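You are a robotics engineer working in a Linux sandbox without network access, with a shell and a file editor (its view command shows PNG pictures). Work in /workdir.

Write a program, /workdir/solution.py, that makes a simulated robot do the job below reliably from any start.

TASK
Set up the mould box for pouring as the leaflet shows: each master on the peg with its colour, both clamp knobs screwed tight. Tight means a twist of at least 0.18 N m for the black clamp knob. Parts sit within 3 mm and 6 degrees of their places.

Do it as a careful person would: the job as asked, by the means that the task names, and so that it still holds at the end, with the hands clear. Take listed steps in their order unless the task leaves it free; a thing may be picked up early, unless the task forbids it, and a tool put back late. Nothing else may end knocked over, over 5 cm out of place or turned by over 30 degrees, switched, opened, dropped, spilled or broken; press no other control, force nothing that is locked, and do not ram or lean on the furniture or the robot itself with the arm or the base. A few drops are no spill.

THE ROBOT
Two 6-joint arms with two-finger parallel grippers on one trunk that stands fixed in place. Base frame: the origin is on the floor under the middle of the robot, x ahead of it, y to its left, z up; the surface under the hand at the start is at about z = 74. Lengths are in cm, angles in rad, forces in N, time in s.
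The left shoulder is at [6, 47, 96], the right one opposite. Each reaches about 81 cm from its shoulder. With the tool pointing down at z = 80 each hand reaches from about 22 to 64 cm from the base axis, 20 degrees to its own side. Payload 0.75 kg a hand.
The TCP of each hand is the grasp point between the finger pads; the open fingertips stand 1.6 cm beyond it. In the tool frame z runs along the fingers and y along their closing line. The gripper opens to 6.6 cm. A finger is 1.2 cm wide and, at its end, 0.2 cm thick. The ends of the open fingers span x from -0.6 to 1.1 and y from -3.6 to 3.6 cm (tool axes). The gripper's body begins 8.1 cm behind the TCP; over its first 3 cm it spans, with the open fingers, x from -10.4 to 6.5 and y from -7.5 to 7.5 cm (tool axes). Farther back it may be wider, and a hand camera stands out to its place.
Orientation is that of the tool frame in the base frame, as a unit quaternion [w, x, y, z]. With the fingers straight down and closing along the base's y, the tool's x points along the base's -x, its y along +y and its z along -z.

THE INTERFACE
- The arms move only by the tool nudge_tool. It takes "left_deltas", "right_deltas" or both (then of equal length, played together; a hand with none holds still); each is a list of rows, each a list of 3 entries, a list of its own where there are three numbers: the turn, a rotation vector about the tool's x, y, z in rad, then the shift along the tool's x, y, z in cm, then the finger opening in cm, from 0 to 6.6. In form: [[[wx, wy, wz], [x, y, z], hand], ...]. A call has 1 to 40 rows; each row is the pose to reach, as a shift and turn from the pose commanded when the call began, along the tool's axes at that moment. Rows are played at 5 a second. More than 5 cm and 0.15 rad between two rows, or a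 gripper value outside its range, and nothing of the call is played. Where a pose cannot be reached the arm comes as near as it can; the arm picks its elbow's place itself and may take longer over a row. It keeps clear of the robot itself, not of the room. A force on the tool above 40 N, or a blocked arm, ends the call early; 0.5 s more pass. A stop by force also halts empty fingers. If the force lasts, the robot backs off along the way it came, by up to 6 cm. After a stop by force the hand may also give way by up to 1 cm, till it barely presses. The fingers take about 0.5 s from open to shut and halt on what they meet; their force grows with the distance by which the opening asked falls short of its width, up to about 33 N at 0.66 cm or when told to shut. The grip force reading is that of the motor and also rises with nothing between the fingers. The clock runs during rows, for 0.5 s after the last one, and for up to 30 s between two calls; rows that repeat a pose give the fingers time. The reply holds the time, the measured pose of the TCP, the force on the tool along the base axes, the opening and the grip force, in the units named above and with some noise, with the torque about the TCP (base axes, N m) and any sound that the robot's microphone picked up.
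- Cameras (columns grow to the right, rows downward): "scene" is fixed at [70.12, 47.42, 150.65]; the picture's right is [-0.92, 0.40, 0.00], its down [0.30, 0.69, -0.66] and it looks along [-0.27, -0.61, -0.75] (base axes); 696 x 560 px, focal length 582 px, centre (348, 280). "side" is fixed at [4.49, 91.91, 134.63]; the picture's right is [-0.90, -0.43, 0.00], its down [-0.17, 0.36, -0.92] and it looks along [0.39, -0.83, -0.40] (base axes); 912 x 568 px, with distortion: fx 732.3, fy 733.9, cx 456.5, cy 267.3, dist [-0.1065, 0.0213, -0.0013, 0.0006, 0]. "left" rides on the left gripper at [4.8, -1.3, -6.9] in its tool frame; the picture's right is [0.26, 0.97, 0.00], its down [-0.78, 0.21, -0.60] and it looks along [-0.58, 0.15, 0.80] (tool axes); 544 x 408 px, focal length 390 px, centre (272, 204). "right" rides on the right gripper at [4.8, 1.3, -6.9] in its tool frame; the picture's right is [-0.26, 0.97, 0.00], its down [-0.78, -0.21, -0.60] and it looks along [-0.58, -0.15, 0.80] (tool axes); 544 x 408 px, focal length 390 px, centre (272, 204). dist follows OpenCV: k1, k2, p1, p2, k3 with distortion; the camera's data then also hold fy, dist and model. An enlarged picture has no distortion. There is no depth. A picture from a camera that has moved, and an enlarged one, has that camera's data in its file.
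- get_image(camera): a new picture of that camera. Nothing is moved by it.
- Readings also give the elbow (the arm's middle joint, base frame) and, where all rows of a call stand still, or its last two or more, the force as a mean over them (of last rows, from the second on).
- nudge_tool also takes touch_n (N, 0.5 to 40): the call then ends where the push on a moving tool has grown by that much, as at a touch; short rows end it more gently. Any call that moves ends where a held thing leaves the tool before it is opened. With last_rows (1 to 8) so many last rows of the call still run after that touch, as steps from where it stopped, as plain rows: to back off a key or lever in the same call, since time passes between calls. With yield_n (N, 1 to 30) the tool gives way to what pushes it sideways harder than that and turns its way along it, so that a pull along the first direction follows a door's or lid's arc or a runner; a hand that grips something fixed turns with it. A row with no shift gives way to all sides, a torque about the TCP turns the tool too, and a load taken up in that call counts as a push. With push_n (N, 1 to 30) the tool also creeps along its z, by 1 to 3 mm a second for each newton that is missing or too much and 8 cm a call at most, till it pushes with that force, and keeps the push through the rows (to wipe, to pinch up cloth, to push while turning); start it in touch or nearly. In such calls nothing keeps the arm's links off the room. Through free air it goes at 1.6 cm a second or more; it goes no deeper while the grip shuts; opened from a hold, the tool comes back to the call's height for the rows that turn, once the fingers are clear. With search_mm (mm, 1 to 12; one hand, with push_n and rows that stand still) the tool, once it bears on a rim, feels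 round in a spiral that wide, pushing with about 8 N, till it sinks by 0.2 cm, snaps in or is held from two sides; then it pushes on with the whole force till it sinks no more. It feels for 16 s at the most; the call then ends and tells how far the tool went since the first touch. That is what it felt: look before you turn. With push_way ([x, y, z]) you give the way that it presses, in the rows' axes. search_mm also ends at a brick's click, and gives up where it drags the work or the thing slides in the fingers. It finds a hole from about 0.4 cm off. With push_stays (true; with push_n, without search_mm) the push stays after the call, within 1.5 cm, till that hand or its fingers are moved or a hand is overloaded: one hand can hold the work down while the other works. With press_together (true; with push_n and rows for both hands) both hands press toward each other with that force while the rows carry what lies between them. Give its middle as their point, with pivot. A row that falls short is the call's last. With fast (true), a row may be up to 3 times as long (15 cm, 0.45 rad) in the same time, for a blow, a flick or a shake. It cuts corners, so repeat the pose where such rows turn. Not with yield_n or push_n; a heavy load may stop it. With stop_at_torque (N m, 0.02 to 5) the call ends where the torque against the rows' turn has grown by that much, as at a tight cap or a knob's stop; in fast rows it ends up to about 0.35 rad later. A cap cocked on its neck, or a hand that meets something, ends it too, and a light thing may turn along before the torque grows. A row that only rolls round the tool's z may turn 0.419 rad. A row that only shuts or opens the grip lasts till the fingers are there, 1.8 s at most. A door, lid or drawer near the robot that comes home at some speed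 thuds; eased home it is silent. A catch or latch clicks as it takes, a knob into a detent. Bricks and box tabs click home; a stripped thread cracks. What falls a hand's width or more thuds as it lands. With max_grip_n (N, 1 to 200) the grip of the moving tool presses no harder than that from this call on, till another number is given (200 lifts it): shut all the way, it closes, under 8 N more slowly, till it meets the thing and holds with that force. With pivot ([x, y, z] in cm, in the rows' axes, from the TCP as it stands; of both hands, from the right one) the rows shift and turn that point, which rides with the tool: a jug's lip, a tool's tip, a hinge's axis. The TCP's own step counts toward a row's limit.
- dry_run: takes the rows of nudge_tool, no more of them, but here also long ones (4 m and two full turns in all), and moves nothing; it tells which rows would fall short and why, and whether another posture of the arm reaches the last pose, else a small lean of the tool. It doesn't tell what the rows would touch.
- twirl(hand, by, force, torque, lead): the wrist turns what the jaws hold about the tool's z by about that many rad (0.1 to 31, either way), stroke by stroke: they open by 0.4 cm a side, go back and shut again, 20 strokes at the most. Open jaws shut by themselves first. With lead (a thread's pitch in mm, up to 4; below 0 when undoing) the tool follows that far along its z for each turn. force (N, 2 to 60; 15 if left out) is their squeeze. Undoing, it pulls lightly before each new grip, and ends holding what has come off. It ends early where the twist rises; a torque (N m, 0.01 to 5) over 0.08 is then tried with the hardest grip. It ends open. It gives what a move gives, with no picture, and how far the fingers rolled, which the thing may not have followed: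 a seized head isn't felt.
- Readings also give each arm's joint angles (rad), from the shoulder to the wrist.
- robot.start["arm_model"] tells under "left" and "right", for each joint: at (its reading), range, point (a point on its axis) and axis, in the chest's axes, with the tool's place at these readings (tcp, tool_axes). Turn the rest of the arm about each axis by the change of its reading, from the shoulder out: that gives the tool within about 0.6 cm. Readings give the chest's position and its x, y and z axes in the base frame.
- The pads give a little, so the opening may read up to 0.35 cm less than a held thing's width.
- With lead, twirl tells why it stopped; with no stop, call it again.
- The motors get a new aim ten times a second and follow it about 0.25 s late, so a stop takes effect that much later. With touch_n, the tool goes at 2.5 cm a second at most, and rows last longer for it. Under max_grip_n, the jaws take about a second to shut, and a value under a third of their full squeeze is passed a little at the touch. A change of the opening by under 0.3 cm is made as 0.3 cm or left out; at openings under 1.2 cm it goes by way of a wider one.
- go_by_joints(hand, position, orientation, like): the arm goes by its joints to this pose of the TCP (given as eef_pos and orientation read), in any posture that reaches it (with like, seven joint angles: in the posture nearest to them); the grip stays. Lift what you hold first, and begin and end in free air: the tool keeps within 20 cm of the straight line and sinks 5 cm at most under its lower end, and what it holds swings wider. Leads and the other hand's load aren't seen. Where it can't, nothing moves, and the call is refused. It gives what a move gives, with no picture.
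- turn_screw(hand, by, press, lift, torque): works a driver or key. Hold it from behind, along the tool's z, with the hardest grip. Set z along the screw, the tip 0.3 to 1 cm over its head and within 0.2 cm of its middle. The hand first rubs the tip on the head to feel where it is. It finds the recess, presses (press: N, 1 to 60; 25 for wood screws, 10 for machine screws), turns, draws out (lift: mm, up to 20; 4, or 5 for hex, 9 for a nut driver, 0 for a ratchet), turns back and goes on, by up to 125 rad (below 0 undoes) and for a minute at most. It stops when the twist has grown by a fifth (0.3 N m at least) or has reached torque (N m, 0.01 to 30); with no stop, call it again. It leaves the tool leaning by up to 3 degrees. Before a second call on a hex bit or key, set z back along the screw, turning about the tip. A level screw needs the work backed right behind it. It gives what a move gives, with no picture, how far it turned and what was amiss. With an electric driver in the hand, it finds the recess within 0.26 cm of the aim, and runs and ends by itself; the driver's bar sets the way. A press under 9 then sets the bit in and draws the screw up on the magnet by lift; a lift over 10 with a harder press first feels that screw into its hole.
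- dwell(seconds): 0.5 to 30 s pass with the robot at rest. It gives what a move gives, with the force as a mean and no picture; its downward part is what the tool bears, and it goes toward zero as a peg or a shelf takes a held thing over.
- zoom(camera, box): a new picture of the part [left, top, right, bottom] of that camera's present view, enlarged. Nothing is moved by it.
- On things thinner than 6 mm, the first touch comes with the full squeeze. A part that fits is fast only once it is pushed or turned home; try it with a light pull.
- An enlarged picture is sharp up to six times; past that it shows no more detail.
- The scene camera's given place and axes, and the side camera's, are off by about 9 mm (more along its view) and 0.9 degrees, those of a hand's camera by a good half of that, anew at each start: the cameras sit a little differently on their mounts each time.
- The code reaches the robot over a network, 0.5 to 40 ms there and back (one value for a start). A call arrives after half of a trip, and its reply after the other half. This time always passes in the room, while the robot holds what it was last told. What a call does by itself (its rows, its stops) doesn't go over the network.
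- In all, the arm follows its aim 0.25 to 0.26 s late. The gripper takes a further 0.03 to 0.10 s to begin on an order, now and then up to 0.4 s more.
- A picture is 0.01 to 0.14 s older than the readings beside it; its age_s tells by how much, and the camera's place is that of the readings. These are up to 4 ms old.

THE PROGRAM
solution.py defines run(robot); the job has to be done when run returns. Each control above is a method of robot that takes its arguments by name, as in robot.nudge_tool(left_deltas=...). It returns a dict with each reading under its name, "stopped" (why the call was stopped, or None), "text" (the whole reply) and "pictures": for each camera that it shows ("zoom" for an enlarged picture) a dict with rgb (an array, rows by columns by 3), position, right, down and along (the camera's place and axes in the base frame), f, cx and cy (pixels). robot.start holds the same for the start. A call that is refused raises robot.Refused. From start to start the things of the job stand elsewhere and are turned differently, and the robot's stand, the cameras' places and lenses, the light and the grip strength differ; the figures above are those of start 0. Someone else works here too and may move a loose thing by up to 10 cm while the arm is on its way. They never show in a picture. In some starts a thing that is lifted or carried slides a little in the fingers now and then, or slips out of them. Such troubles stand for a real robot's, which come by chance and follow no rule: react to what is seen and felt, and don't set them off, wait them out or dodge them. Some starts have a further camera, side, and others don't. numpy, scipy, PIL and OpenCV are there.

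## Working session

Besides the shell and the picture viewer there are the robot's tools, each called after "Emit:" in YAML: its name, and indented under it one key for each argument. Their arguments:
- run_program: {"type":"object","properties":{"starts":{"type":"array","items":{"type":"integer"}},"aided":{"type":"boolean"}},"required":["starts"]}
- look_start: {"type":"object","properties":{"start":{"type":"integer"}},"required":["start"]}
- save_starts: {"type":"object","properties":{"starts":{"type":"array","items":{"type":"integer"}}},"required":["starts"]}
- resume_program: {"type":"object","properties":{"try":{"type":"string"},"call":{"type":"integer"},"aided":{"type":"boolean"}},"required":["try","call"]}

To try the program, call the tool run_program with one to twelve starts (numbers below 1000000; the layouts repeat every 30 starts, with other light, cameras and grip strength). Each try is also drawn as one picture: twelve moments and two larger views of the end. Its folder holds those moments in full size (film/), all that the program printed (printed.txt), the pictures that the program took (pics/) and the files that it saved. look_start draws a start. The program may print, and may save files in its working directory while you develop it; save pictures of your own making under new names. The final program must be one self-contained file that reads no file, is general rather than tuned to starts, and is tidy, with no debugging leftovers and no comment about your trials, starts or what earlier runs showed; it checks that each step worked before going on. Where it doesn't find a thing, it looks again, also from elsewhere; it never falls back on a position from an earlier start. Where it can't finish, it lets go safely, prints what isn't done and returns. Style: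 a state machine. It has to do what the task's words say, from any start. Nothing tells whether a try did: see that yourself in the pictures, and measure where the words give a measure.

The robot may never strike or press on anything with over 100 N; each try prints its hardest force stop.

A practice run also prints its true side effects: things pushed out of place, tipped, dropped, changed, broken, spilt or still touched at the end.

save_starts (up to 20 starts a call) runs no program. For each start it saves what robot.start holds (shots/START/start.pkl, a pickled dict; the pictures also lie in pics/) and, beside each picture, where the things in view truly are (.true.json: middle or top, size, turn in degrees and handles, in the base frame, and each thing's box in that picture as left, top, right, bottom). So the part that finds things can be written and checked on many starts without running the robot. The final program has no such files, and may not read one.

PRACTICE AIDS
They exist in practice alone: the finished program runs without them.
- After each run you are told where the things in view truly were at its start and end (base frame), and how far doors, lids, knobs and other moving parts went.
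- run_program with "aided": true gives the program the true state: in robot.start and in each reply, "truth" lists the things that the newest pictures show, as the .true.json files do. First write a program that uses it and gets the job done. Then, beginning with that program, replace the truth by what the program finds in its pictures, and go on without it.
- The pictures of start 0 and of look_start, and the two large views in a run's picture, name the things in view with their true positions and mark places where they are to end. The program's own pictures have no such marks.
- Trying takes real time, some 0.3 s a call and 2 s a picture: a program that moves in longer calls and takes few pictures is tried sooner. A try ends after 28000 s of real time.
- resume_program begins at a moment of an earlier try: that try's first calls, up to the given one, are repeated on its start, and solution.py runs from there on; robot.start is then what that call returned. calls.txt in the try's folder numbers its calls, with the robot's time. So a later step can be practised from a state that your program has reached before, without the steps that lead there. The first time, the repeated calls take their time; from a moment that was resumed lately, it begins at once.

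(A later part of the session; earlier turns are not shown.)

Emit:
run_program:
  starts: [98,99,100,101,102,103,104,105,106,107]

```text
start 98: the program ran to its end; ended at 1020 s after 726 calls; force stops 0; side effects: none; picture: runs/049_start98/film.png
truly, at the start (base frame, cm): mould box base middle [50.3, -3.1, 78.4], turned 46.0 degrees; grey nozzle master middle [48.0, 15.8, 76.1], turned -90.0 degrees; red nose master middle [48.0, 28.2, 76.2], turned -90.0 degrees; yellow tank master middle [48.0, 22.0, 76.2], turned -90.0 degrees; long mould wall middle [66.0, 25.5, 77.0], turned -90.0 degrees; short mould wall middle [55.5, 27.5, 77.0], turned -90.0 degrees; long mould wall middle [61.0, 25.5, 77.0], turned -90.0 degrees; short mould wall middle [55.5, 17.5, 77.0], turned -90.0 degrees; green clamp cross middle [62.2, -32.4, 75.7], turned -92.0 degrees; orange pouring cup middle [49.4, -26.0, 76.3], turned -92.0 degrees; black clamp knob middle [49.2, -32.8, 75.2], turned -92.0 degrees; black clamp knob middle [49.0, -39.0, 75.2], turned -92.0 degrees; cream mould tray middle [56.0, 22.0, 74.7], turned -90.0 degrees; grey mould tray middle [55.2, -32.2, 74.8], turned -92.0 degrees; blue t-shirt middle [53.7, 50.8, 78.6], its own corners (two of the hem, then the upper outer ends) [[54.3, 53.5, 78.6], [44.5, 49.6, 74.1], [52.2, 53.3, 74.1], [60.3, 39.2, 74.1]], the middle of its top edge [52.7, 47.7, 74.7], 12% lying open
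truly, at the end (base frame, cm): mould box base middle [28.8, -6.6, 78.4], turned 44.0 degrees; grey nozzle master middle [26.4, -9.0, 77.1], turned -46.0 degrees; red nose master middle [28.8, -6.6, 77.2], turned 179.0 degrees; yellow tank master middle [31.3, -4.3, 77.2], turned -107.0 degrees; long mould wall middle [31.5, -9.4, 78.0], turned -136.0 degrees; short mould wall middle [24.5, -10.7, 78.0], turned -46.0 degrees; long mould wall middle [26.2, -3.8, 78.0], turned -137.0 degrees; short mould wall middle [33.2, -2.5, 78.0], turned -46.0 degrees; green clamp cross middle [28.8, -6.7, 81.0], turned -136.0 degrees; orange pouring cup middle [28.9, -6.6, 82.1], turned -49.0 degrees; black clamp knob middle [22.7, -12.4, 82.2], turned -124.0 degrees; black clamp knob middle [34.9, -0.8, 82.2], turned 118.0 degrees; blue t-shirt middle [53.7, 50.8, 78.6], its own corners (two of the hem, then the upper outer ends) [[54.3, 53.5, 78.6], [44.5, 49.6, 74.1], [52.2, 53.3, 74.1], [60.3, 39.2, 74.1]], the middle of its top edge [52.7, 47.7, 74.7], 12% lying open; grey mould tray middle [55.2, -32.2, 74.8], turned -92.0 degrees; yellow duster middle [49.3, -57.6, 75.6], its own corners [[53.8, -54.3, 74.1], [60.3, -63.0, 74.1], [39.9, -53.6, 74.5], [38.1, -50.3, 75.1]], 24% lying open; cream mould tray middle [55.5, 22.2, 74.7], turned -91.0 degrees
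Setback: stopped in row 18 (right hand): the held thing left the tool; the commanded pose is now the measured one
Setback: the short wall does not go in
The mould box is set up.

start 99: the program ran to its end; ended at 1174 s after 780 calls; force stops 0; side effects: none; picture: runs/049_start99/film.png
truly, at the start (base frame, cm): mould box base middle [50.8, -10.4, 78.4], turned 12.0 degrees; grey nozzle master middle [48.0, 10.8, 76.1], turned -90.0 degrees; red nose master middle [48.0, 23.2, 76.2], turned -90.0 degrees; yellow tank master middle [48.0, 17.0, 76.2], turned -90.0 degrees; long mould wall middle [66.0, 20.5, 77.0], turned -90.0 degrees; short mould wall middle [55.5, 22.5, 77.0], turned -90.0 degrees; long mould wall middle [61.0, 20.5, 77.0], turned -90.0 degrees; short mould wall middle [55.5, 12.5, 77.0], turned -90.0 degrees; green clamp cross middle [61.5, -36.2, 75.7], turned -82.0 degrees; orange pouring cup middle [47.8, -31.9, 76.3], turned -82.0 degrees; black clamp knob middle [48.7, -38.7, 75.2], turned -82.0 degrees; black clamp knob middle [49.5, -44.8, 75.2], turned -82.0 degrees; blue t-shirt middle [53.7, 45.8, 78.6], its own corners (two of the hem, then the upper outer ends) [[54.3, 48.5, 78.6], [44.5, 44.6, 74.1], [52.2, 48.3, 74.1], [60.3, 34.2, 74.1]], the middle of its top edge [52.7, 42.7, 74.7], 12% lying open
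truly, at the end (base frame, cm): mould box base middle [30.0, -3.6, 78.4], turned -10.0 degrees; grey nozzle master middle [26.7, -2.9, 77.1], turned 35.0 degrees; red nose master middle [30.0, -3.6, 77.2], turned -82.0 degrees; yellow tank master middle [33.4, -4.2, 77.2], turned -160.0 degrees; long mould wall middle [29.3, -7.3, 78.0], turned -10.0 degrees; short mould wall middle [35.9, -4.6, 78.0], turned -100.0 degrees; long mould wall middle [30.7, 0.2, 78.0], turned 170.0 degrees; short mould wall middle [24.1, -2.4, 78.0], turned -100.0 degrees; green clamp cross middle [30.1, -3.6, 81.0], turned -10.0 degrees; orange pouring cup middle [30.0, -3.5, 82.1], turned -35.0 degrees; black clamp knob middle [38.2, -5.1, 82.2], turned 88.0 degrees; black clamp knob middle [21.7, -2.1, 82.2], turned 46.0 degrees; blue t-shirt middle [53.7, 45.8, 78.6], its own corners (two of the hem, then the upper outer ends) [[54.3, 48.5, 78.6], [44.5, 44.6, 74.1], [52.2, 48.3, 74.1], [60.3, 34.2, 74.1]], the middle of its top edge [52.7, 42.7, 74.7], 12% lying open; grey mould tray middle [54.5, -37.2, 74.8], turned -82.0 degrees; cream mould tray middle [52.8, 17.3, 74.7], turned -88.0 degrees; yellow duster middle [49.3, -62.6, 75.6], its own corners [[53.8, -59.3, 74.1], [60.3, -68.0, 74.1], [39.9, -58.6, 74.5], [38.1, -55.3, 75.1]], 24% lying open
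Setback: stopped in row 10 (right hand): the held thing left the tool; the commanded pose is now the measured one
Setback: the base is not where it was
The mould box is set up.

start 100: the program ran to its end; ended at 1052 s after 758 calls; force stops 0; side effects: none; picture: runs/049_start100/film.png
truly, at the start (base frame, cm): mould box base middle [50.1, -15.1, 78.4], turned -56.0 degrees; grey nozzle master middle [48.0, 5.8, 76.1], turned -90.0 degrees; red nose master middle [48.0, 18.2, 76.2], turned -90.0 degrees; yellow tank master middle [48.0, 12.0, 76.2], turned -90.0 degrees; long mould wall middle [66.0, 15.5, 77.0], turned -90.0 degrees; short mould wall middle [55.5, 17.5, 77.0], turned -90.0 degrees; long mould wall middle [61.0, 15.5, 77.0], turned -90.0 degrees; short mould wall middle [55.5, 7.5, 77.0], turned -90.0 degrees; green clamp cross middle [62.7, -40.8, 75.7], turned -88.0 degrees; orange pouring cup middle [49.5, -35.3, 76.3], turned -88.0 degrees; black clamp knob middle [49.8, -42.1, 75.2], turned -88.0 degrees; black clamp knob middle [50.0, -48.3, 75.2], turned -88.0 degrees; cream mould tray middle [56.0, 12.0, 74.7], turned -90.0 degrees; grey mould tray middle [55.7, -41.1, 74.8], turned -88.0 degrees; blue t-shirt middle [53.7, 40.8, 78.6], its own corners (two of the hem, then the upper outer ends) [[54.3, 43.5, 78.6], [44.5, 39.6, 74.1], [52.2, 43.3, 74.1], [60.3, 29.2, 74.1]], the middle of its top edge [52.7, 37.7, 74.7], 12% lying open
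truly, at the end (base frame, cm): mould box base middle [29.9, -2.4, 78.4], turned -59.0 degrees; grey nozzle master middle [28.2, 0.5, 77.1], turned 137.0 degrees; red nose master middle [30.0, -2.5, 77.2], turned -119.0 degrees; yellow tank master middle [31.7, -5.3, 77.2], turned 152.0 degrees; long mould wall middle [26.7, -4.4, 78.0], turned -59.0 degrees; short mould wall middle [33.1, -7.5, 78.0], turned -149.0 degrees; long mould wall middle [33.2, -0.5, 78.0], turned 121.0 degrees; short mould wall middle [26.8, 2.7, 78.0], turned -149.0 degrees; green clamp cross middle [29.9, -2.5, 81.0], turned -59.0 degrees; orange pouring cup middle [30.0, -2.5, 82.1], turned -35.0 degrees; black clamp knob middle [34.3, -9.6, 82.2], turned -120.0 degrees; black clamp knob middle [25.6, 4.7, 82.2], turned 108.0 degrees; blue t-shirt middle [53.7, 40.8, 78.6], its own corners (two of the hem, then the upper outer ends) [[54.3, 43.5, 78.6], [44.5, 39.6, 74.1], [52.2, 43.3, 74.1], [60.3, 29.2, 74.1]], the middle of its top edge [52.7, 37.7, 74.7], 12% lying open; grey mould tray middle [56.3, -41.3, 74.8], turned -87.0 degrees; cream mould tray middle [52.9, 12.2, 74.7], turned -89.0 degrees; yellow duster middle [49.3, -67.6, 75.6], its own corners [[53.8, -64.3, 74.1], [60.3, -73.0, 74.1], [39.9, -63.6, 74.5], [38.1, -60.3, 75.1]], 24% lying open
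Setback: stopped in row 18 (right hand): the held thing left the tool; the commanded pose is now the measured one
Setback: stopped in row 15 (right hand): the held thing left the tool; the commanded pose is now the measured one
The mould box is set up.

start 101: the program ran to its end; ended at 1033 s after 721 calls; force stops 0; side effects: none; picture: runs/049_start101/film.png
truly, at the start (base frame, cm): mould box base middle [56.6, 1.5, 78.4], turned 20.0 degrees; grey nozzle master middle [48.0, 20.8, 76.1], turned -90.0 degrees; red nose master middle [48.0, 33.2, 76.2], turned -90.0 degrees; yellow tank master middle [48.0, 27.0, 76.2], turned -90.0 degrees; long mould wall middle [66.0, 30.5, 77.0], turned -90.0 degrees; short mould wall middle [55.5, 32.5, 77.0], turned -90.0 degrees; long mould wall middle [61.0, 30.5, 77.0], turned -90.0 degrees; short mould wall middle [55.5, 22.5, 77.0], turned -90.0 degrees; green clamp cross middle [61.6, -24.6, 75.7], turned -84.0 degrees; orange pouring cup middle [48.0, -19.9, 76.3], turned -84.0 degrees; black clamp knob middle [48.7, -26.7, 75.2], turned -84.0 degrees; black clamp knob middle [49.3, -32.9, 75.2], turned -84.0 degrees; grey mould tray middle [54.6, -25.3, 74.8], turned -84.0 degrees; cream mould tray middle [56.0, 27.0, 74.7], turned -90.0 degrees
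truly, at the end (base frame, cm): mould box base middle [28.9, -7.6, 78.4], turned 49.0 degrees; grey nozzle master middle [26.6, -10.2, 77.1], turned -26.0 degrees; red nose master middle [28.9, -7.6, 77.2], turned -176.0 degrees; yellow tank master middle [31.1, -5.1, 77.2], turned -115.0 degrees; long mould wall middle [31.8, -10.1, 78.0], turned -131.0 degrees; short mould wall middle [32.9, -3.1, 78.0], turned -41.0 degrees; long mould wall middle [26.0, -5.1, 78.0], turned -131.0 degrees; short mould wall middle [24.9, -12.1, 78.0], turned -41.0 degrees; green clamp cross middle [28.9, -7.7, 81.0], turned -131.0 degrees; orange pouring cup middle [28.9, -7.7, 82.1], turned -63.0 degrees; black clamp knob middle [34.4, -1.3, 82.2], turned -119.0 degrees; black clamp knob middle [23.3, -13.9, 82.2], turned -85.0 degrees; yellow duster middle [49.3, -52.6, 75.6], its own corners [[53.8, -49.3, 74.1], [60.3, -58.0, 74.1], [39.9, -48.6, 74.5], [38.1, -45.3, 75.1]], 24% lying open; cream mould tray middle [55.8, 27.1, 74.7], turned -90.0 degrees; grey mould tray middle [54.5, -25.6, 74.8], turned -83.0 degrees; blue t-shirt middle [53.7, 55.8, 78.6], its own corners (two of the hem, then the upper outer ends) [[54.3, 58.5, 78.6], [44.5, 54.6, 74.1], [52.2, 58.3, 74.1], [60.3, 44.2, 74.1]], the middle of its top edge [52.7, 52.7, 74.7], 12% lying open
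Setback: stopped in row 17 (left hand): the held thing left the tool; the commanded pose is now the measured one
The mould box is set up.

start 102: the program ran to its end; ended at 1067 s after 825 calls; force stops 0; side effects: none; picture: runs/049_start102/film.png
truly, at the start (base frame, cm): mould box base middle [54.7, -3.2, 78.4], turned 136.0 degrees; grey nozzle master middle [48.0, 15.8, 76.1], turned -90.0 degrees; red nose master middle [48.0, 28.2, 76.2], turned -90.0 degrees; yellow tank master middle [48.0, 22.0, 76.2], turned -90.0 degrees; long mould wall middle [66.0, 25.5, 77.0], turned -90.0 degrees; short mould wall middle [55.5, 27.5, 77.0], turned -90.0 degrees; long mould wall middle [61.0, 25.5, 77.0], turned -90.0 degrees; short mould wall middle [55.5, 17.5, 77.0], turned -90.0 degrees; green clamp cross middle [61.4, -30.4, 75.7], turned -87.0 degrees; orange pouring cup middle [48.1, -25.1, 76.3], turned -87.0 degrees; black clamp knob middle [48.5, -31.9, 75.2], turned -87.0 degrees; black clamp knob middle [48.8, -38.0, 75.2], turned -87.0 degrees; cream mould tray middle [56.0, 22.0, 74.7], turned -90.0 degrees
truly, at the end (base frame, cm): mould box base middle [31.7, -1.6, 78.4], turned 137.0 degrees; grey nozzle master middle [34.2, -3.9, 77.1], turned -88.0 degrees; red nose master middle [31.7, -1.6, 77.2], turned -133.0 degrees; yellow tank master middle [29.2, 0.7, 77.2], turned -88.0 degrees; long mould wall middle [34.3, 1.1, 78.0], turned 137.0 degrees; short mould wall middle [27.3, 2.6, 78.0], turned -134.0 degrees; long mould wall middle [29.1, -4.4, 78.0], turned -43.0 degrees; short mould wall middle [36.0, -5.7, 78.0], turned -133.0 degrees; green clamp cross middle [31.7, -1.7, 81.0], turned -43.0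 degrees; orange pouring cup middle [31.6, -1.7, 82.1], turned -55.0 degrees; black clamp knob middle [25.6, 4.2, 82.2], turned 22.0 degrees; black clamp knob middle [37.8, -7.3, 82.2], turned -38.0 degrees; blue t-shirt middle [53.7, 50.8, 78.6], its own corners (two of the hem, then the upper outer ends) [[54.3, 53.5, 78.6], [44.5, 49.6, 74.1], [52.2, 53.3, 74.1], [60.3, 39.2, 74.1]], the middle of its top edge [52.7, 47.7, 74.7], 12% lying open; grey mould tray middle [54.3, -30.8, 74.8], turned -87.0 degrees; cream mould tray middle [55.0, 22.1, 74.7], turned -89.0 degrees; yellow duster middle [49.3, -57.6, 75.6], its own corners [[53.8, -54.3, 74.1], [60.3, -63.0, 74.1], [39.9, -53.6, 74.5], [38.1, -50.3, 75.1]], 24% lying open
Setback: stopped in row 10 (right hand): the held thing left the tool; the commanded pose is now the measured one
Setback: stopped in row 15 (right hand): the held thing left the tool; the commanded pose is now the measured one
The mould box is set up.

start 103: the program ran to its end; ended at 1651 s after 1371 calls; force stops 0; side effects: none; picture: runs/049_start103/film.png
truly, at the start (base frame, cm): mould box base middle [48.8, -4.1, 78.4], turned 160.0 degrees; grey nozzle master middle [48.0, 15.8, 76.1], turned -90.0 degrees; red nose master middle [48.0, 28.2, 76.2], turned -90.0 degrees; yellow tank master middle [48.0, 22.0, 76.2], turned -90.0 degrees; long mould wall middle [66.0, 25.5, 77.0], turned -90.0 degrees; short mould wall middle [55.5, 27.5, 77.0], turned -90.0 degrees; long mould wall middle [61.0, 25.5, 77.0], turned -90.0 degrees; short mould wall middle [55.5, 17.5, 77.0], turned -90.0 degrees; green clamp cross middle [62.8, -27.1, 75.7], turned -91.0 degrees; orange pouring cup middle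 [49.9, -20.9, 76.3], turned -91.0 degrees; black clamp knob middle [49.8, -27.7, 75.2], turned -91.0 degrees; black clamp knob middle [49.6, -33.9, 75.2], turned -91.0 degrees; cream mould tray middle [56.0, 22.0, 74.7], turned -90.0 degrees; blue t-shirt middle [53.7, 50.8, 78.6], its own corners (two of the hem, then the upper outer ends) [[54.2, 53.5, 78.6], [44.5, 49.6, 74.1], [52.1, 53.4, 74.1], [60.2, 39.3, 74.1]], the middle of its top edge [52.7, 47.7, 74.7], 12% lying open
truly, at the end (base frame, cm): mould box base middle [30.6, -0.6, 78.4], turned 142.0 degrees; grey nozzle master middle [33.3, -2.7, 77.1], turned -83.0 degrees; red nose master middle [30.7, -0.6, 77.2], turned -113.0 degrees; yellow tank master middle [28.0, 1.5, 77.2], turned -128.0 degrees; long mould wall middle [33.0, 2.4, 78.0], turned 142.0 degrees; short mould wall middle [25.9, 3.1, 78.0], turned -128.0 degrees; long mould wall middle [28.3, -3.6, 78.0], turned -38.0 degrees; short mould wall middle [35.4, -4.3, 78.0], turned 52.0 degrees; green clamp cross middle [30.7, -0.7, 81.0], turned -38.0 degrees; orange pouring cup middle [30.6, -0.7, 82.1], turned -53.0 degrees; black clamp knob middle [24.0, 4.6, 82.2], turned 18.0 degrees; black clamp knob middle [37.2, -5.8, 82.2], turned 109.0 degrees; blue t-shirt middle [53.7, 50.8, 78.6], its own corners (two of the hem, then the upper outer ends) [[54.2, 53.5, 78.6], [44.5, 49.6, 74.1], [52.1, 53.4, 74.1], [60.2, 39.3, 74.1]], the middle of its top edge [52.7, 47.7, 74.7], 12% lying open; grey mould tray middle [55.6, -27.5, 74.8], turned -89.0 degrees; cream mould tray middle [55.1, 22.0, 74.7], turned -89.0 degrees; yellow duster middle [49.3, -57.6, 75.6], its own corners [[53.8, -54.2, 74.1], [60.3, -62.9, 74.1], [39.9, -53.6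, 74.5], [38.1, -50.3, 75.1]], 24% lying open
Setback: stopped in row 14 (right hand): the held thing left the tool; the commanded pose is now the measured one
Setback: stopped in row 1 (right hand): the held thing left the tool; the commanded pose is now the measured one
Setback: stopped in row 1 (right hand): the held thing left the tool; the commanded pose is now the measured one
Setback: stopped in row 1 (right hand): the held thing left the tool; the commanded pose is now the measured one
Setback: stopped in row 1 (right hand): the held thing left the tool; the commanded pose is now the measured one
Setback: stopped in row 1 (right hand): the held thing left the tool; the commanded pose is now the measured one
The mould box is set up.

start 104: the program ran to its end; ended at 979 s after 698 calls; force stops 0; side effects: none; picture: runs/049_start104/film.png
truly, at the start (base frame, cm): mould box base middle [51.9, -7.7, 78.4], turned -164.0 degrees; grey nozzle master middle [48.0, 15.8, 76.1], turned -90.0 degrees; red nose master middle [48.0, 28.2, 76.2], turned -90.0 degrees; yellow tank master middle [48.0, 22.0, 76.2], turned -90.0 degrees; long mould wall middle [66.0, 25.5, 77.0], turned -90.0 degrees; short mould wall middle [55.5, 27.5, 77.0], turned -90.0 degrees; long mould wall middle [61.0, 25.5, 77.0], turned -90.0 degrees; short mould wall middle [55.5, 17.5, 77.0], turned -90.0 degrees; green clamp cross middle [61.6, -31.8, 75.7], turned -87.0 degrees; orange pouring cup middle [48.3, -26.4, 76.3], turned -87.0 degrees; black clamp knob middle [48.6, -33.2, 75.2], turned -87.0 degrees; black clamp knob middle [48.9, -39.4, 75.2], turned -87.0 degrees; grey mould tray middle [54.6, -32.1, 74.8], turned -87.0 degrees
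truly, at the end (base frame, cm): mould box base middle [29.7, -5.1, 78.4], turned -167.0 degrees; grey nozzle master middle [33.0, -4.3, 77.1], turned 118.0 degrees; red nose master middle [29.7, -5.1, 77.2], turned -92.0 degrees; yellow tank master middle [26.4, -5.8, 77.2], turned -138.0 degrees; long mould wall middle [28.9, -1.4, 78.0], turned -167.0 degrees; short mould wall middle [23.9, -6.4, 78.0], turned -77.0 degrees; long mould wall middle [30.5, -8.8, 78.0], turned -167.0 degrees; short mould wall middle [35.5, -3.7, 78.0], turned -77.0 degrees; green clamp cross middle [29.6, -5.1, 81.0], turned 13.0 degrees; orange pouring cup middle [29.6, -5.1, 82.1], turned -58.0 degrees; black clamp knob middle [21.5, -6.9, 82.2], turned -145.0 degrees; black clamp knob middle [37.9, -3.3, 82.2], turned 163.0 degrees; blue t-shirt middle [53.7, 50.8, 78.6], its own corners (two of the hem, then the upper outer ends) [[54.2, 53.5, 78.6], [44.5, 49.6, 74.1], [52.1, 53.4, 74.1], [60.2, 39.3, 74.1]], the middle of its top edge [52.7, 47.7, 74.7], 12% lying open; grey mould tray middle [54.6, -32.4, 74.8], turned -87.0 degrees; cream mould tray middle [54.9, 22.0, 74.7], turned -90.0 degrees; yellow duster middle [49.3, -57.6, 75.6], its own corners [[53.8, -54.2, 74.1], [60.3, -62.9, 74.1], [39.9, -53.6, 74.5], [38.1, -50.3, 75.1]], 24% lying open
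The mould box is set up.

start 105: the program ran to its end; ended at 1067 s after 720 calls; force stops 0; side effects: none; picture: runs/049_start105/film.png
truly, at the start (base frame, cm): mould box base middle [56.5, -3.9, 78.4], turned 123.0 degrees; grey nozzle master middle [48.0, 15.8, 76.1], turned -90.0 degrees; red nose master middle [48.0, 28.2, 76.2], turned -90.0 degrees; yellow tank master middle [48.0, 22.0, 76.2], turned -90.0 degrees; long mould wall middle [66.0, 25.5, 77.0], turned -90.0 degrees; short mould wall middle [55.5, 27.5, 77.0], turned -90.0 degrees; long mould wall middle [61.0, 25.5, 77.0], turned -90.0 degrees; short mould wall middle [55.5, 17.5, 77.0], turned -90.0 degrees; green clamp cross middle [61.5, -29.4, 75.7], turned -84.0 degrees; orange pouring cup middle [48.0, -24.7, 76.3], turned -84.0 degrees; black clamp knob middle [48.6, -31.5, 75.2], turned -84.0 degrees; black clamp knob middle [49.3, -37.7, 75.2], turned -84.0 degrees; cream mould tray middle [56.0, 22.0, 74.7], turned -90.0 degrees
truly, at the end (base frame, cm): mould box base middle [29.8, -2.7, 78.4], turned 120.0 degrees; grey nozzle master middle [31.5, -5.6, 77.1], turned -106.0 degrees; red nose master middle [29.8, -2.6, 77.2], turned -136.0 degrees; yellow tank master middle [28.1, 0.3, 77.2], turned -151.0 degrees; long mould wall middle [33.1, -0.8, 78.0], turned -60.0 degrees; short mould wall middle [26.8, 2.6, 78.0], turned -150.0 degrees; long mould wall middle [26.5, -4.5, 78.0], turned 120.0 degrees; short mould wall middle [32.8, -7.9, 78.0], turned -150.0 degrees; green clamp cross middle [29.8, -2.7, 81.0], turned -61.0 degrees; orange pouring cup middle [29.9, -2.7, 82.1], turned -55.0 degrees; black clamp knob middle [25.6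, 4.6, 82.2], turned 41.0 degrees; black clamp knob middle [33.9, -10.0, 82.2], turned 111.0 degrees; grey mould tray middle [54.4, -30.3, 74.8], turned -84.0 degrees; blue t-shirt middle [53.7, 50.8, 78.6], its own corners (two of the hem, then the upper outer ends) [[54.3, 53.5, 78.6], [44.5, 49.6, 74.1], [52.2, 53.3, 74.1], [60.3, 39.2, 74.1]], the middle of its top edge [52.7, 47.7, 74.7], 12% lying open; cream mould tray middle [53.5, 21.7, 74.7], turned -88.0 degrees; yellow duster middle [49.3, -57.6, 75.6], its own corners [[53.8, -54.3, 74.1], [60.3, -63.0, 74.1], [39.9, -53.6, 74.5], [38.1, -50.3, 75.1]], 24% lying open
Setback: stopped in row 14 (right hand): the held thing left the tool; the commanded pose is now the measured one
Setback: stopped in row 11 (right hand): the held thing left the tool; the commanded pose is now the measured one
The mould box is set up.

start 106: the program ran to its end; ended at 1046 s after 727 calls; force stops 0; side effects: none; picture: runs/049_start106/film.png
truly, at the start (base frame, cm): mould box base middle [52.4, -8.2, 78.4], turned -41.0 degrees; grey nozzle master middle [48.0, 10.8, 76.1], turned -90.0 degrees; red nose master middle [48.0, 23.2, 76.2], turned -90.0 degrees; yellow tank master middle [48.0, 17.0, 76.2], turned -90.0 degrees; long mould wall middle [66.0, 20.5, 77.0], turned -90.0 degrees; short mould wall middle [55.5, 22.5, 77.0], turned -90.0 degrees; long mould wall middle [61.0, 20.5, 77.0], turned -90.0 degrees; short mould wall middle [55.5, 12.5, 77.0], turned -90.0 degrees; green clamp cross middle [61.0, -37.3, 75.7], turned -90.0 degrees; orange pouring cup middle [48.0, -31.4, 76.3], turned -90.0 degrees; black clamp knob middle [48.0, -38.2, 75.2], turned -90.0 degrees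; black clamp knob middle [48.1, -44.4, 75.2], turned -90.0 degrees; grey mould tray middle [54.0, -37.4, 74.8], turned -90.0 degrees; cream mould tray middle [56.0, 17.0, 74.7], turned -90.0 degrees
truly, at the end (base frame, cm): mould box base middle [29.8, -1.7, 78.4], turned -50.0 degrees; grey nozzle master middle [27.6, 0.9, 77.1], turned -20.0 degrees; red nose master middle [29.8, -1.6, 77.2], turned -125.0 degrees; yellow tank master middle [32.0, -4.3, 77.2], turned 160.0 degrees; long mould wall middle [26.9, -4.1, 78.0], turned -50.0 degrees; short mould wall middle [26.0, 2.9, 78.0], turned 40.0 degrees; long mould wall middle [32.7, 0.8, 78.0], turned 130.0 degrees; short mould wall middle [33.7, -6.3, 78.0], turned -140.0 degrees; green clamp cross middle [29.8, -1.7, 81.0], turned -51.0 degrees; orange pouring cup middle [29.8, -1.8, 82.1], turned -48.0 degrees; black clamp knob middle [35.2, -8.1, 82.2], turned -37.0 degrees; black clamp knob middle [24.4, 4.8, 82.2], turned -156.0 degrees; blue t-shirt middle [53.7, 45.8, 78.6], its own corners (two of the hem, then the upper outer ends) [[54.3, 48.5, 78.6], [44.5, 44.6, 74.1], [52.2, 48.3, 74.1], [60.3, 34.2, 74.1]], the middle of its top edge [52.7, 42.7, 74.7], 12% lying open; grey mould tray middle [53.7, -37.5, 74.8], turned -89.0 degrees; cream mould tray middle [55.0, 17.0, 74.7], turned -89.0 degrees; yellow duster middle [49.3, -62.6, 75.6], its own corners [[53.8, -59.3, 74.1], [60.3, -68.0, 74.1], [39.9, -58.6, 74.5], [38.1, -55.3, 75.1]], 24% lying open
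Setback: stopped in row 16 (right hand): the held thing left the tool; the commanded pose is now the measured one
The mould box is set up.

start 107: the program ran to its end; ended at 1246 s after 909 calls; force stops 0; side effects: none; picture: runs/049_start107/film.png
truly, at the start (base frame, cm): mould box base middle [51.4, -5.6, 78.4], turned -79.0 degrees; grey nozzle master middle [48.0, 15.8, 76.1], turned -90.0 degrees; red nose master middle [48.0, 28.2, 76.2], turned -90.0 degrees; yellow tank master middle [48.0, 22.0, 76.2], turned -90.0 degrees; long mould wall middle [66.0, 25.5, 77.0], turned -90.0 degrees; short mould wall middle [55.5, 27.5, 77.0], turned -90.0 degrees; long mould wall middle [61.0, 25.5, 77.0], turned -90.0 degrees; short mould wall middle [55.5, 17.5, 77.0], turned -90.0 degrees; green clamp cross middle [61.1, -31.4, 75.7], turned -83.0 degrees; orange pouring cup middle [47.5, -27.0, 76.3], turned -83.0 degrees; black clamp knob middle [48.3, -33.8, 75.2], turned -83.0 degrees; black clamp knob middle [49.1, -39.9, 75.2], turned -83.0 degrees; blue t-shirt middle [53.7, 50.8, 78.6], its own corners (two of the hem, then the upper outer ends) [[54.2, 53.5, 78.6], [44.5, 49.6, 74.1], [52.1, 53.4, 74.1], [60.2, 39.3, 74.1]], the middle of its top edge [52.7, 47.7, 74.7], 12% lying open
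truly, at the end (base frame, cm): mould box base middle [28.3, -4.7, 78.4], turned -87.0 degrees; grey nozzle master middle [28.1, -1.3, 77.1], turned -87.0 degrees; red nose master middle [28.3, -4.7, 77.2], turned -128.0 degrees; yellow tank master middle [28.4, -8.1, 77.2], turned -57.0 degrees; long mould wall middle [24.5, -4.9, 78.0], turned 93.0 degrees; short mould wall middle [28.0, 1.3, 78.0], turned -177.0 degrees; long mould wall middle [32.0, -4.5, 78.0], turned 93.0 degrees; short mould wall middle [28.6, -10.7, 78.0], turned 3.0 degrees; green clamp cross middle [28.2, -4.7, 81.0], turned -87.0 degrees; orange pouring cup middle [28.2, -4.7, 82.1], turned -52.0 degrees; black clamp knob middle [28.7, -13.1, 82.2], turned 88.0 degrees; black clamp knob middle [27.9, 3.7, 82.2], turned 54.0 degrees; blue t-shirt middle [53.7, 50.8, 78.6], its own corners (two of the hem, then the upper outer ends) [[54.2, 53.5, 78.6], [44.5, 49.6, 74.1], [52.1, 53.4, 74.1], [60.2, 39.3, 74.1]], the middle of its top edge [52.7, 47.7, 74.7], 12% lying open; grey mould tray middle [54.3, -31.7, 74.8], turned -83.0 degrees; cream mould tray middle [55.0, 22.1, 74.7], turned -90.0 degrees; yellow duster middle [49.3, -57.6, 75.6], its own corners [[53.8, -54.2, 74.1], [60.3, -62.9, 74.1], [39.9, -53.6, 74.5], [38.1, -50.3, 75.1]], 24% lying open
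Setback: stopped in row 9 (right hand): the held thing left the tool; the commanded pose is now the measured one
Setback: the grey master is not to be seen in its place
Setback: the yellow master does not go in
Setback: the red master does not go in
Setback: the short wall is not to be seen in its place
Setback: the box has drifted
The mould box is set up.
```

```bash
cd /workdir; md5sum solution.py; ls runs/049_start103 | head; ls runs/049_start103/pics | wc -l; head -c 600 runs/049_start103/printed.txt; grep -c . runs/049_start103/calls.txt; grep -i -v "nudge_tool$\|get_image$\|zoom$" runs/049_start103/calls.txt | head -20; cat dev/ck.py | head -30
```

```text
f425be549e10dec6a264a7650d003685  solution.py
calls.txt
film
film.png
pics
printed.txt
solution.py
502
Setback: stopped in row 14 (right hand): the held thing left the tool; the commanded pose is now the measured one
Setback: stopped in row 1 (right hand): the held thing left the tool; the commanded pose is now the measured one
Setback: stopped in row 1 (right hand): the held thing left the tool; the commanded pose is now the measured one
Setback: stopped in row 1 (right hand): the held thing left the tool; the commanded pose is now the measured one
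Setback: stopped in row 1 (right hand): the held thing left the tool; the commanded pose is now the measured one
Setback: stopped in row 1 (right h1371
import glob,re,sys,numpy as np,collections
R=collections.defaultdict(list)
for d in sorted(sum((glob.glob(f'runs/{p}*') for p in sys.argv[1:]),[])):
    try: L=open(d+'/log.txt').read().split('\n')
    except: continue
    for i,l in enumerate(L):
        m=re.match(r'\s*([\d.]+) measure (.*?) \[(.*?)\] \[(.*?)\]',l)
        if m:
            j=i+1; s=np.array(m[3].split(),float)
            while 'slid?' in L[j]: j+=1
            if 'CHECK' in L[j] and len(s)==2: R[m[2]].append(s)
            elif 'CHECK' in L[j]: print(d,m[1],m[2],s)
for k,v in R.items():
    v=np.array(v); print(k,len(v),'near',np.sort(v[:,0])[:6],np.median(v[:,0]),'far',np.sort(v[:,1])[:8],np.median(v[:,1]))
```

View /workdir/runs/049_start103/film.png

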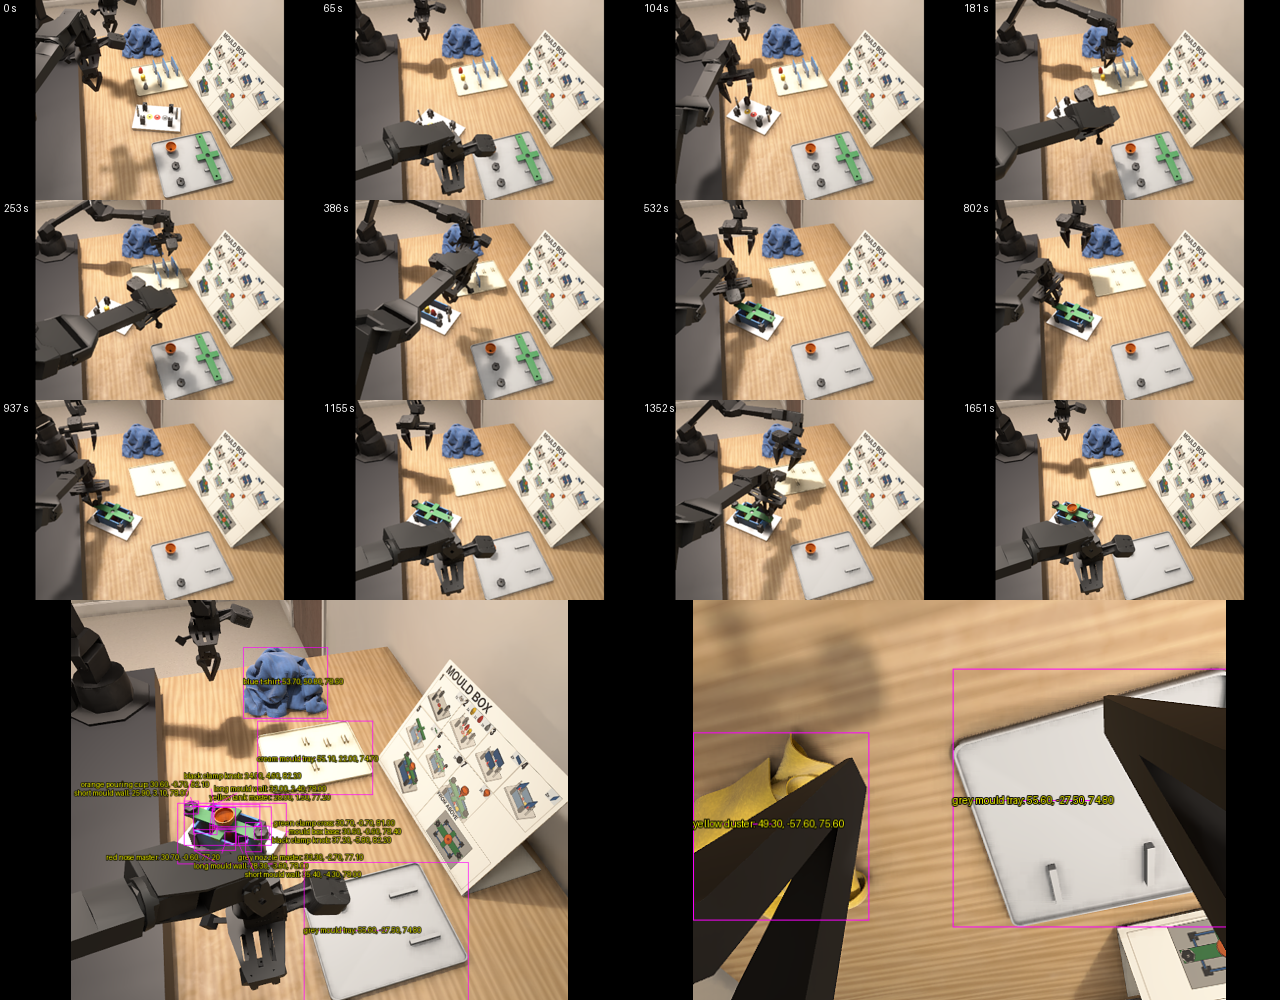

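```bash
cd /workdir && md5sum solution.py dev/final_a.py && wc -l solution.py && python3 -m py_compile solution.py && ls && ls -d tries/* 2>/dev/null | tail -15; grep -nE "open\(|truth|pickle|imwrite|\.save\(" solution.py
```

```text
f425be549e10dec6a264a7650d003685  solution.py
f425be549e10dec6a264a7650d003685  dev/final_a.py
2025 solution.py
__pycache__
all_truth.txt
dev
dev_bak10
dev_bak11
dev_bak8
dev_bak9
l
la
lib0.py
pics
rr
runs
shots
solution.py
start0
v
```

```bash
cd /workdir && ls dev | head -100; find . -maxdepth 2 -name "*049*" | head -20
```

```text
basefits.pkl
bf2.pkl
ck.py
common.py
d_debug.py
dl.py
dn.py
e1.py
ed.py
f1.py
f10.py
f11.py
f12.py
f13.py
f14.py
f2.py
f3.py
f4.py
f5.py
f6.py
f7.py
f8.py
f9.py
fin.py
final_a.py
g1.py
g10.py
g2.py
g3.py
g4.py
g5.py
g6.py
g7.py
g8.py
g9.py
h1.py
h2.py
h3.py
h4.py
hp.py
k1.py
k2.py
lf.pkl
lint.py
m1.py
m2.py
m3.py
m4.py
meas0.py
mk.sh
mont.py
n1.py
n2.py
n3.py
old
p0_head.py
p1_solid.py
p2_fingers.py
p2_shapes.py
p3_vision.py
p4_arm.py
p4_chain.py
p5_grasp.py
p5b_find.py
p6_job.py
p7_states.py
pk.py
plot.py
r1.py
r2.py
r3.py
r4.py
r5.py
r6.py
r6b.py
r7.py
r8.py
r9.py
riv.py
rp.py
shapes2.pkl
shapes2.py
shapes_par.py
sl.py
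st.py
t1.py
t10.py
t11.py
t12.py
t13.py
t14.py
t15.py
t16.py
t2.py
t3.py
t4.py
t5.py
t6.py
t7.py
t8.py
./runs/049_start101
./runs/049_start107
./runs/049_start105
./runs/049_start103
./runs/049_start104
./runs/049_start106
./runs/049_start100
./runs/049_start99
./runs/049_start98
./runs/049_start102
```

```bash
cd /workdir && ls -la runs/049_start103 | head -30; ls runs | tail -30; for s in 98 99 100 101 102 103 104 105 106 107; do echo "== $s"; cat runs/049_start$s/printed.txt; tail -1 runs/049_start$s/calls.txt | cut -c1-200; done
```

```text
total 1552
drwxr-xr-x   4 agent agent    4096 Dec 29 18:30 .
drwxr-xr-x 129 agent agent    4096 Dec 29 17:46 ..
-rw-r--r--   1 agent agent   31585 Jan  1  1970 calls.txt
drwxr-xr-x   2 agent agent    4096 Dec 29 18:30 film
-rw-r--r--   1 agent agent 1414759 Jan  1  1970 film.png
drwxr-xr-x   2 agent agent   20480 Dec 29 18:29 pics
-rw-r--r--   1 agent agent     704 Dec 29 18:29 printed.txt
-rw-r--r--   1 agent agent   98816 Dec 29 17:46 solution.py
044_start73
045_start73
046_start78
046_start81
046_start82
046_start83
047_start84
047_start85
047_start86
047_start87
047_start88
047_start89
048_start90
048_start91
048_start92
048_start93
048_start94
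048_start95
048_start96
048_start97
049_start100
049_start101
049_start102
049_start103
049_start104
049_start105
049_start106
049_start107
049_start98
049_start99
== 98
Setback: stopped in row 18 (right hand): the held thing left the tool; the commanded pose is now the measured one
Setback: the short wall does not go in
The mould box is set up.
726 1019.5 s nudge_tool
== 99
Setback: stopped in row 10 (right hand): the held thing left the tool; the commanded pose is now the measured one
Setback: the base is not where it was
The mould box is set up.
780 1174.2 s nudge_tool
== 100
Setback: stopped in row 18 (right hand): the held thing left the tool; the commanded pose is now the measured one
Setback: stopped in row 15 (right hand): the held thing left the tool; the commanded pose is now the measured one
The mould box is set up.
758 1051.7 s nudge_tool
== 101
Setback: stopped in row 17 (left hand): the held thing left the tool; the commanded pose is now the measured one
The mould box is set up.
721 1032.8 s nudge_tool
== 102
Setback: stopped in row 10 (right hand): the held thing left the tool; the commanded pose is now the measured one
Setback: stopped in row 15 (right hand): the held thing left the tool; the commanded pose is now the measured one
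The mould box is set up.
825 1066.8 s nudge_tool
== 103
Setback: stopped in row 14 (right hand): the held thing left the tool; the commanded pose is now the measured one
Setback: stopped in row 1 (right hand): the held thing left the tool; the commanded pose is now the measured one
Setback: stopped in row 1 (right hand): the held thing left the tool; the commanded pose is now the measured one
Setback: stopped in row 1 (right hand): the held thing left the tool; the commanded pose is now the measured one
Setback: stopped in row 1 (right hand): the held thing left the tool; the commanded pose is now the measured one
Setback: stopped in row 1 (right hand): the held thing left the tool; the commanded pose is now the measured one
The mould box is set up.
1371 1651.2 s nudge_tool
== 104
The mould box is set up.
698 979.4 s nudge_tool
== 105
Setback: stopped in row 14 (right hand): the held thing left the tool; the commanded pose is now the measured one
Setback: stopped in row 11 (right hand): the held thing left the tool; the commanded pose is now the measured one
The mould box is set up.
720 1067.2 s nudge_tool
== 106
Setback: stopped in row 16 (right hand): the held thing left the tool; the commanded pose is now the measured one
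The mould box is set up.
727 1046.4 s nudge_tool
== 107
Setback: stopped in row 9 (right hand): the held thing left the tool; the commanded pose is now the measured one
Setback: the grey master is not to be seen in its place
Setback: the yellow master does not go in
Setback: the red master does not go in
Setback: the short wall is not to be seen in its place
Setback: the box has drifted
The mould box is set up.
909 1246.5 s nudge_tool
```

```bash
cd /workdir && cat dev/ck.py | head -80; grep -n -iE "tight|torque|twist" solution.py
```

```text
import glob,re,sys,numpy as np,collections
R=collections.defaultdict(list)
for d in sorted(sum((glob.glob(f'runs/{p}*') for p in sys.argv[1:]),[])):
    try: L=open(d+'/log.txt').read().split('\n')
    except: continue
    for i,l in enumerate(L):
        m=re.match(r'\s*([\d.]+) measure (.*?) \[(.*?)\] \[(.*?)\]',l)
        if m:
            j=i+1; s=np.array(m[3].split(),float)
            while 'slid?' in L[j]: j+=1
            if 'CHECK' in L[j] and len(s)==2: R[m[2]].append(s)
            elif 'CHECK' in L[j]: print(d,m[1],m[2],s)
for k,v in R.items():
    v=np.array(v); print(k,len(v),'near',np.sort(v[:,0])[:6],np.median(v[:,0]),'far',np.sort(v[:,1])[:8],np.median(v[:,1]))
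696:                if 'torque' in self.stopped:
824:    def twist(self):
825:        """The torque that resists a clockwise turn of the tool."""
826:        return -float(np.dot(self.reply[self.side + '_ft_torque'], self.chain.forward(self.q)[0][:3, 2]))
1102:        self.turned, self.tightened, self.doubts = 0.0, 0, 0
1532:            # A grip bears little torque about the upright, so it should lead the middle of the base.
1559:TIGHT, FIRM = 0.18, 0.37   # N m: the twist asked for, and the reading aimed at, which has the wrist's friction in it
1889:            # A knob on its thread stays there. If it came tight too high up, it is tried once more.
1891:            if thing.tightened < (2 if high else 1):
1894:                print('A knob is tight, but seems to sit too high.')
1914:        """Runs the knob down stroke by stroke, with a light grip, till the twist rises at the thread's end."""
1917:            raise Setback('the knob does not come tight')
1922:            arm.move(*(arm.T @ T for T in turns), speed=4, stop_at_torque=0.1)
1926:        return self.tighten
1944:    def tighten(self):
1950:            if peaks[-1] < TIGHT:
1952:        if np.median(peaks[-3:]) < TIGHT + 0.08:
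1956:        self.thing.tightened += 1
1960:        """Turns in small steps till the twist is firm or the fingers have passed a lobe; returns the highest twist."""
1963:            arm.roll(np.clip((FIRM + 0.08 - arm.twist) / 7, 0.018, 0.05))
1964:            peak = max(peak, arm.twist)
1965:            if peak > FIRM or arm.rolled - start > (1.1 if peak > TIGHT - 0.05 else 0.4):
```

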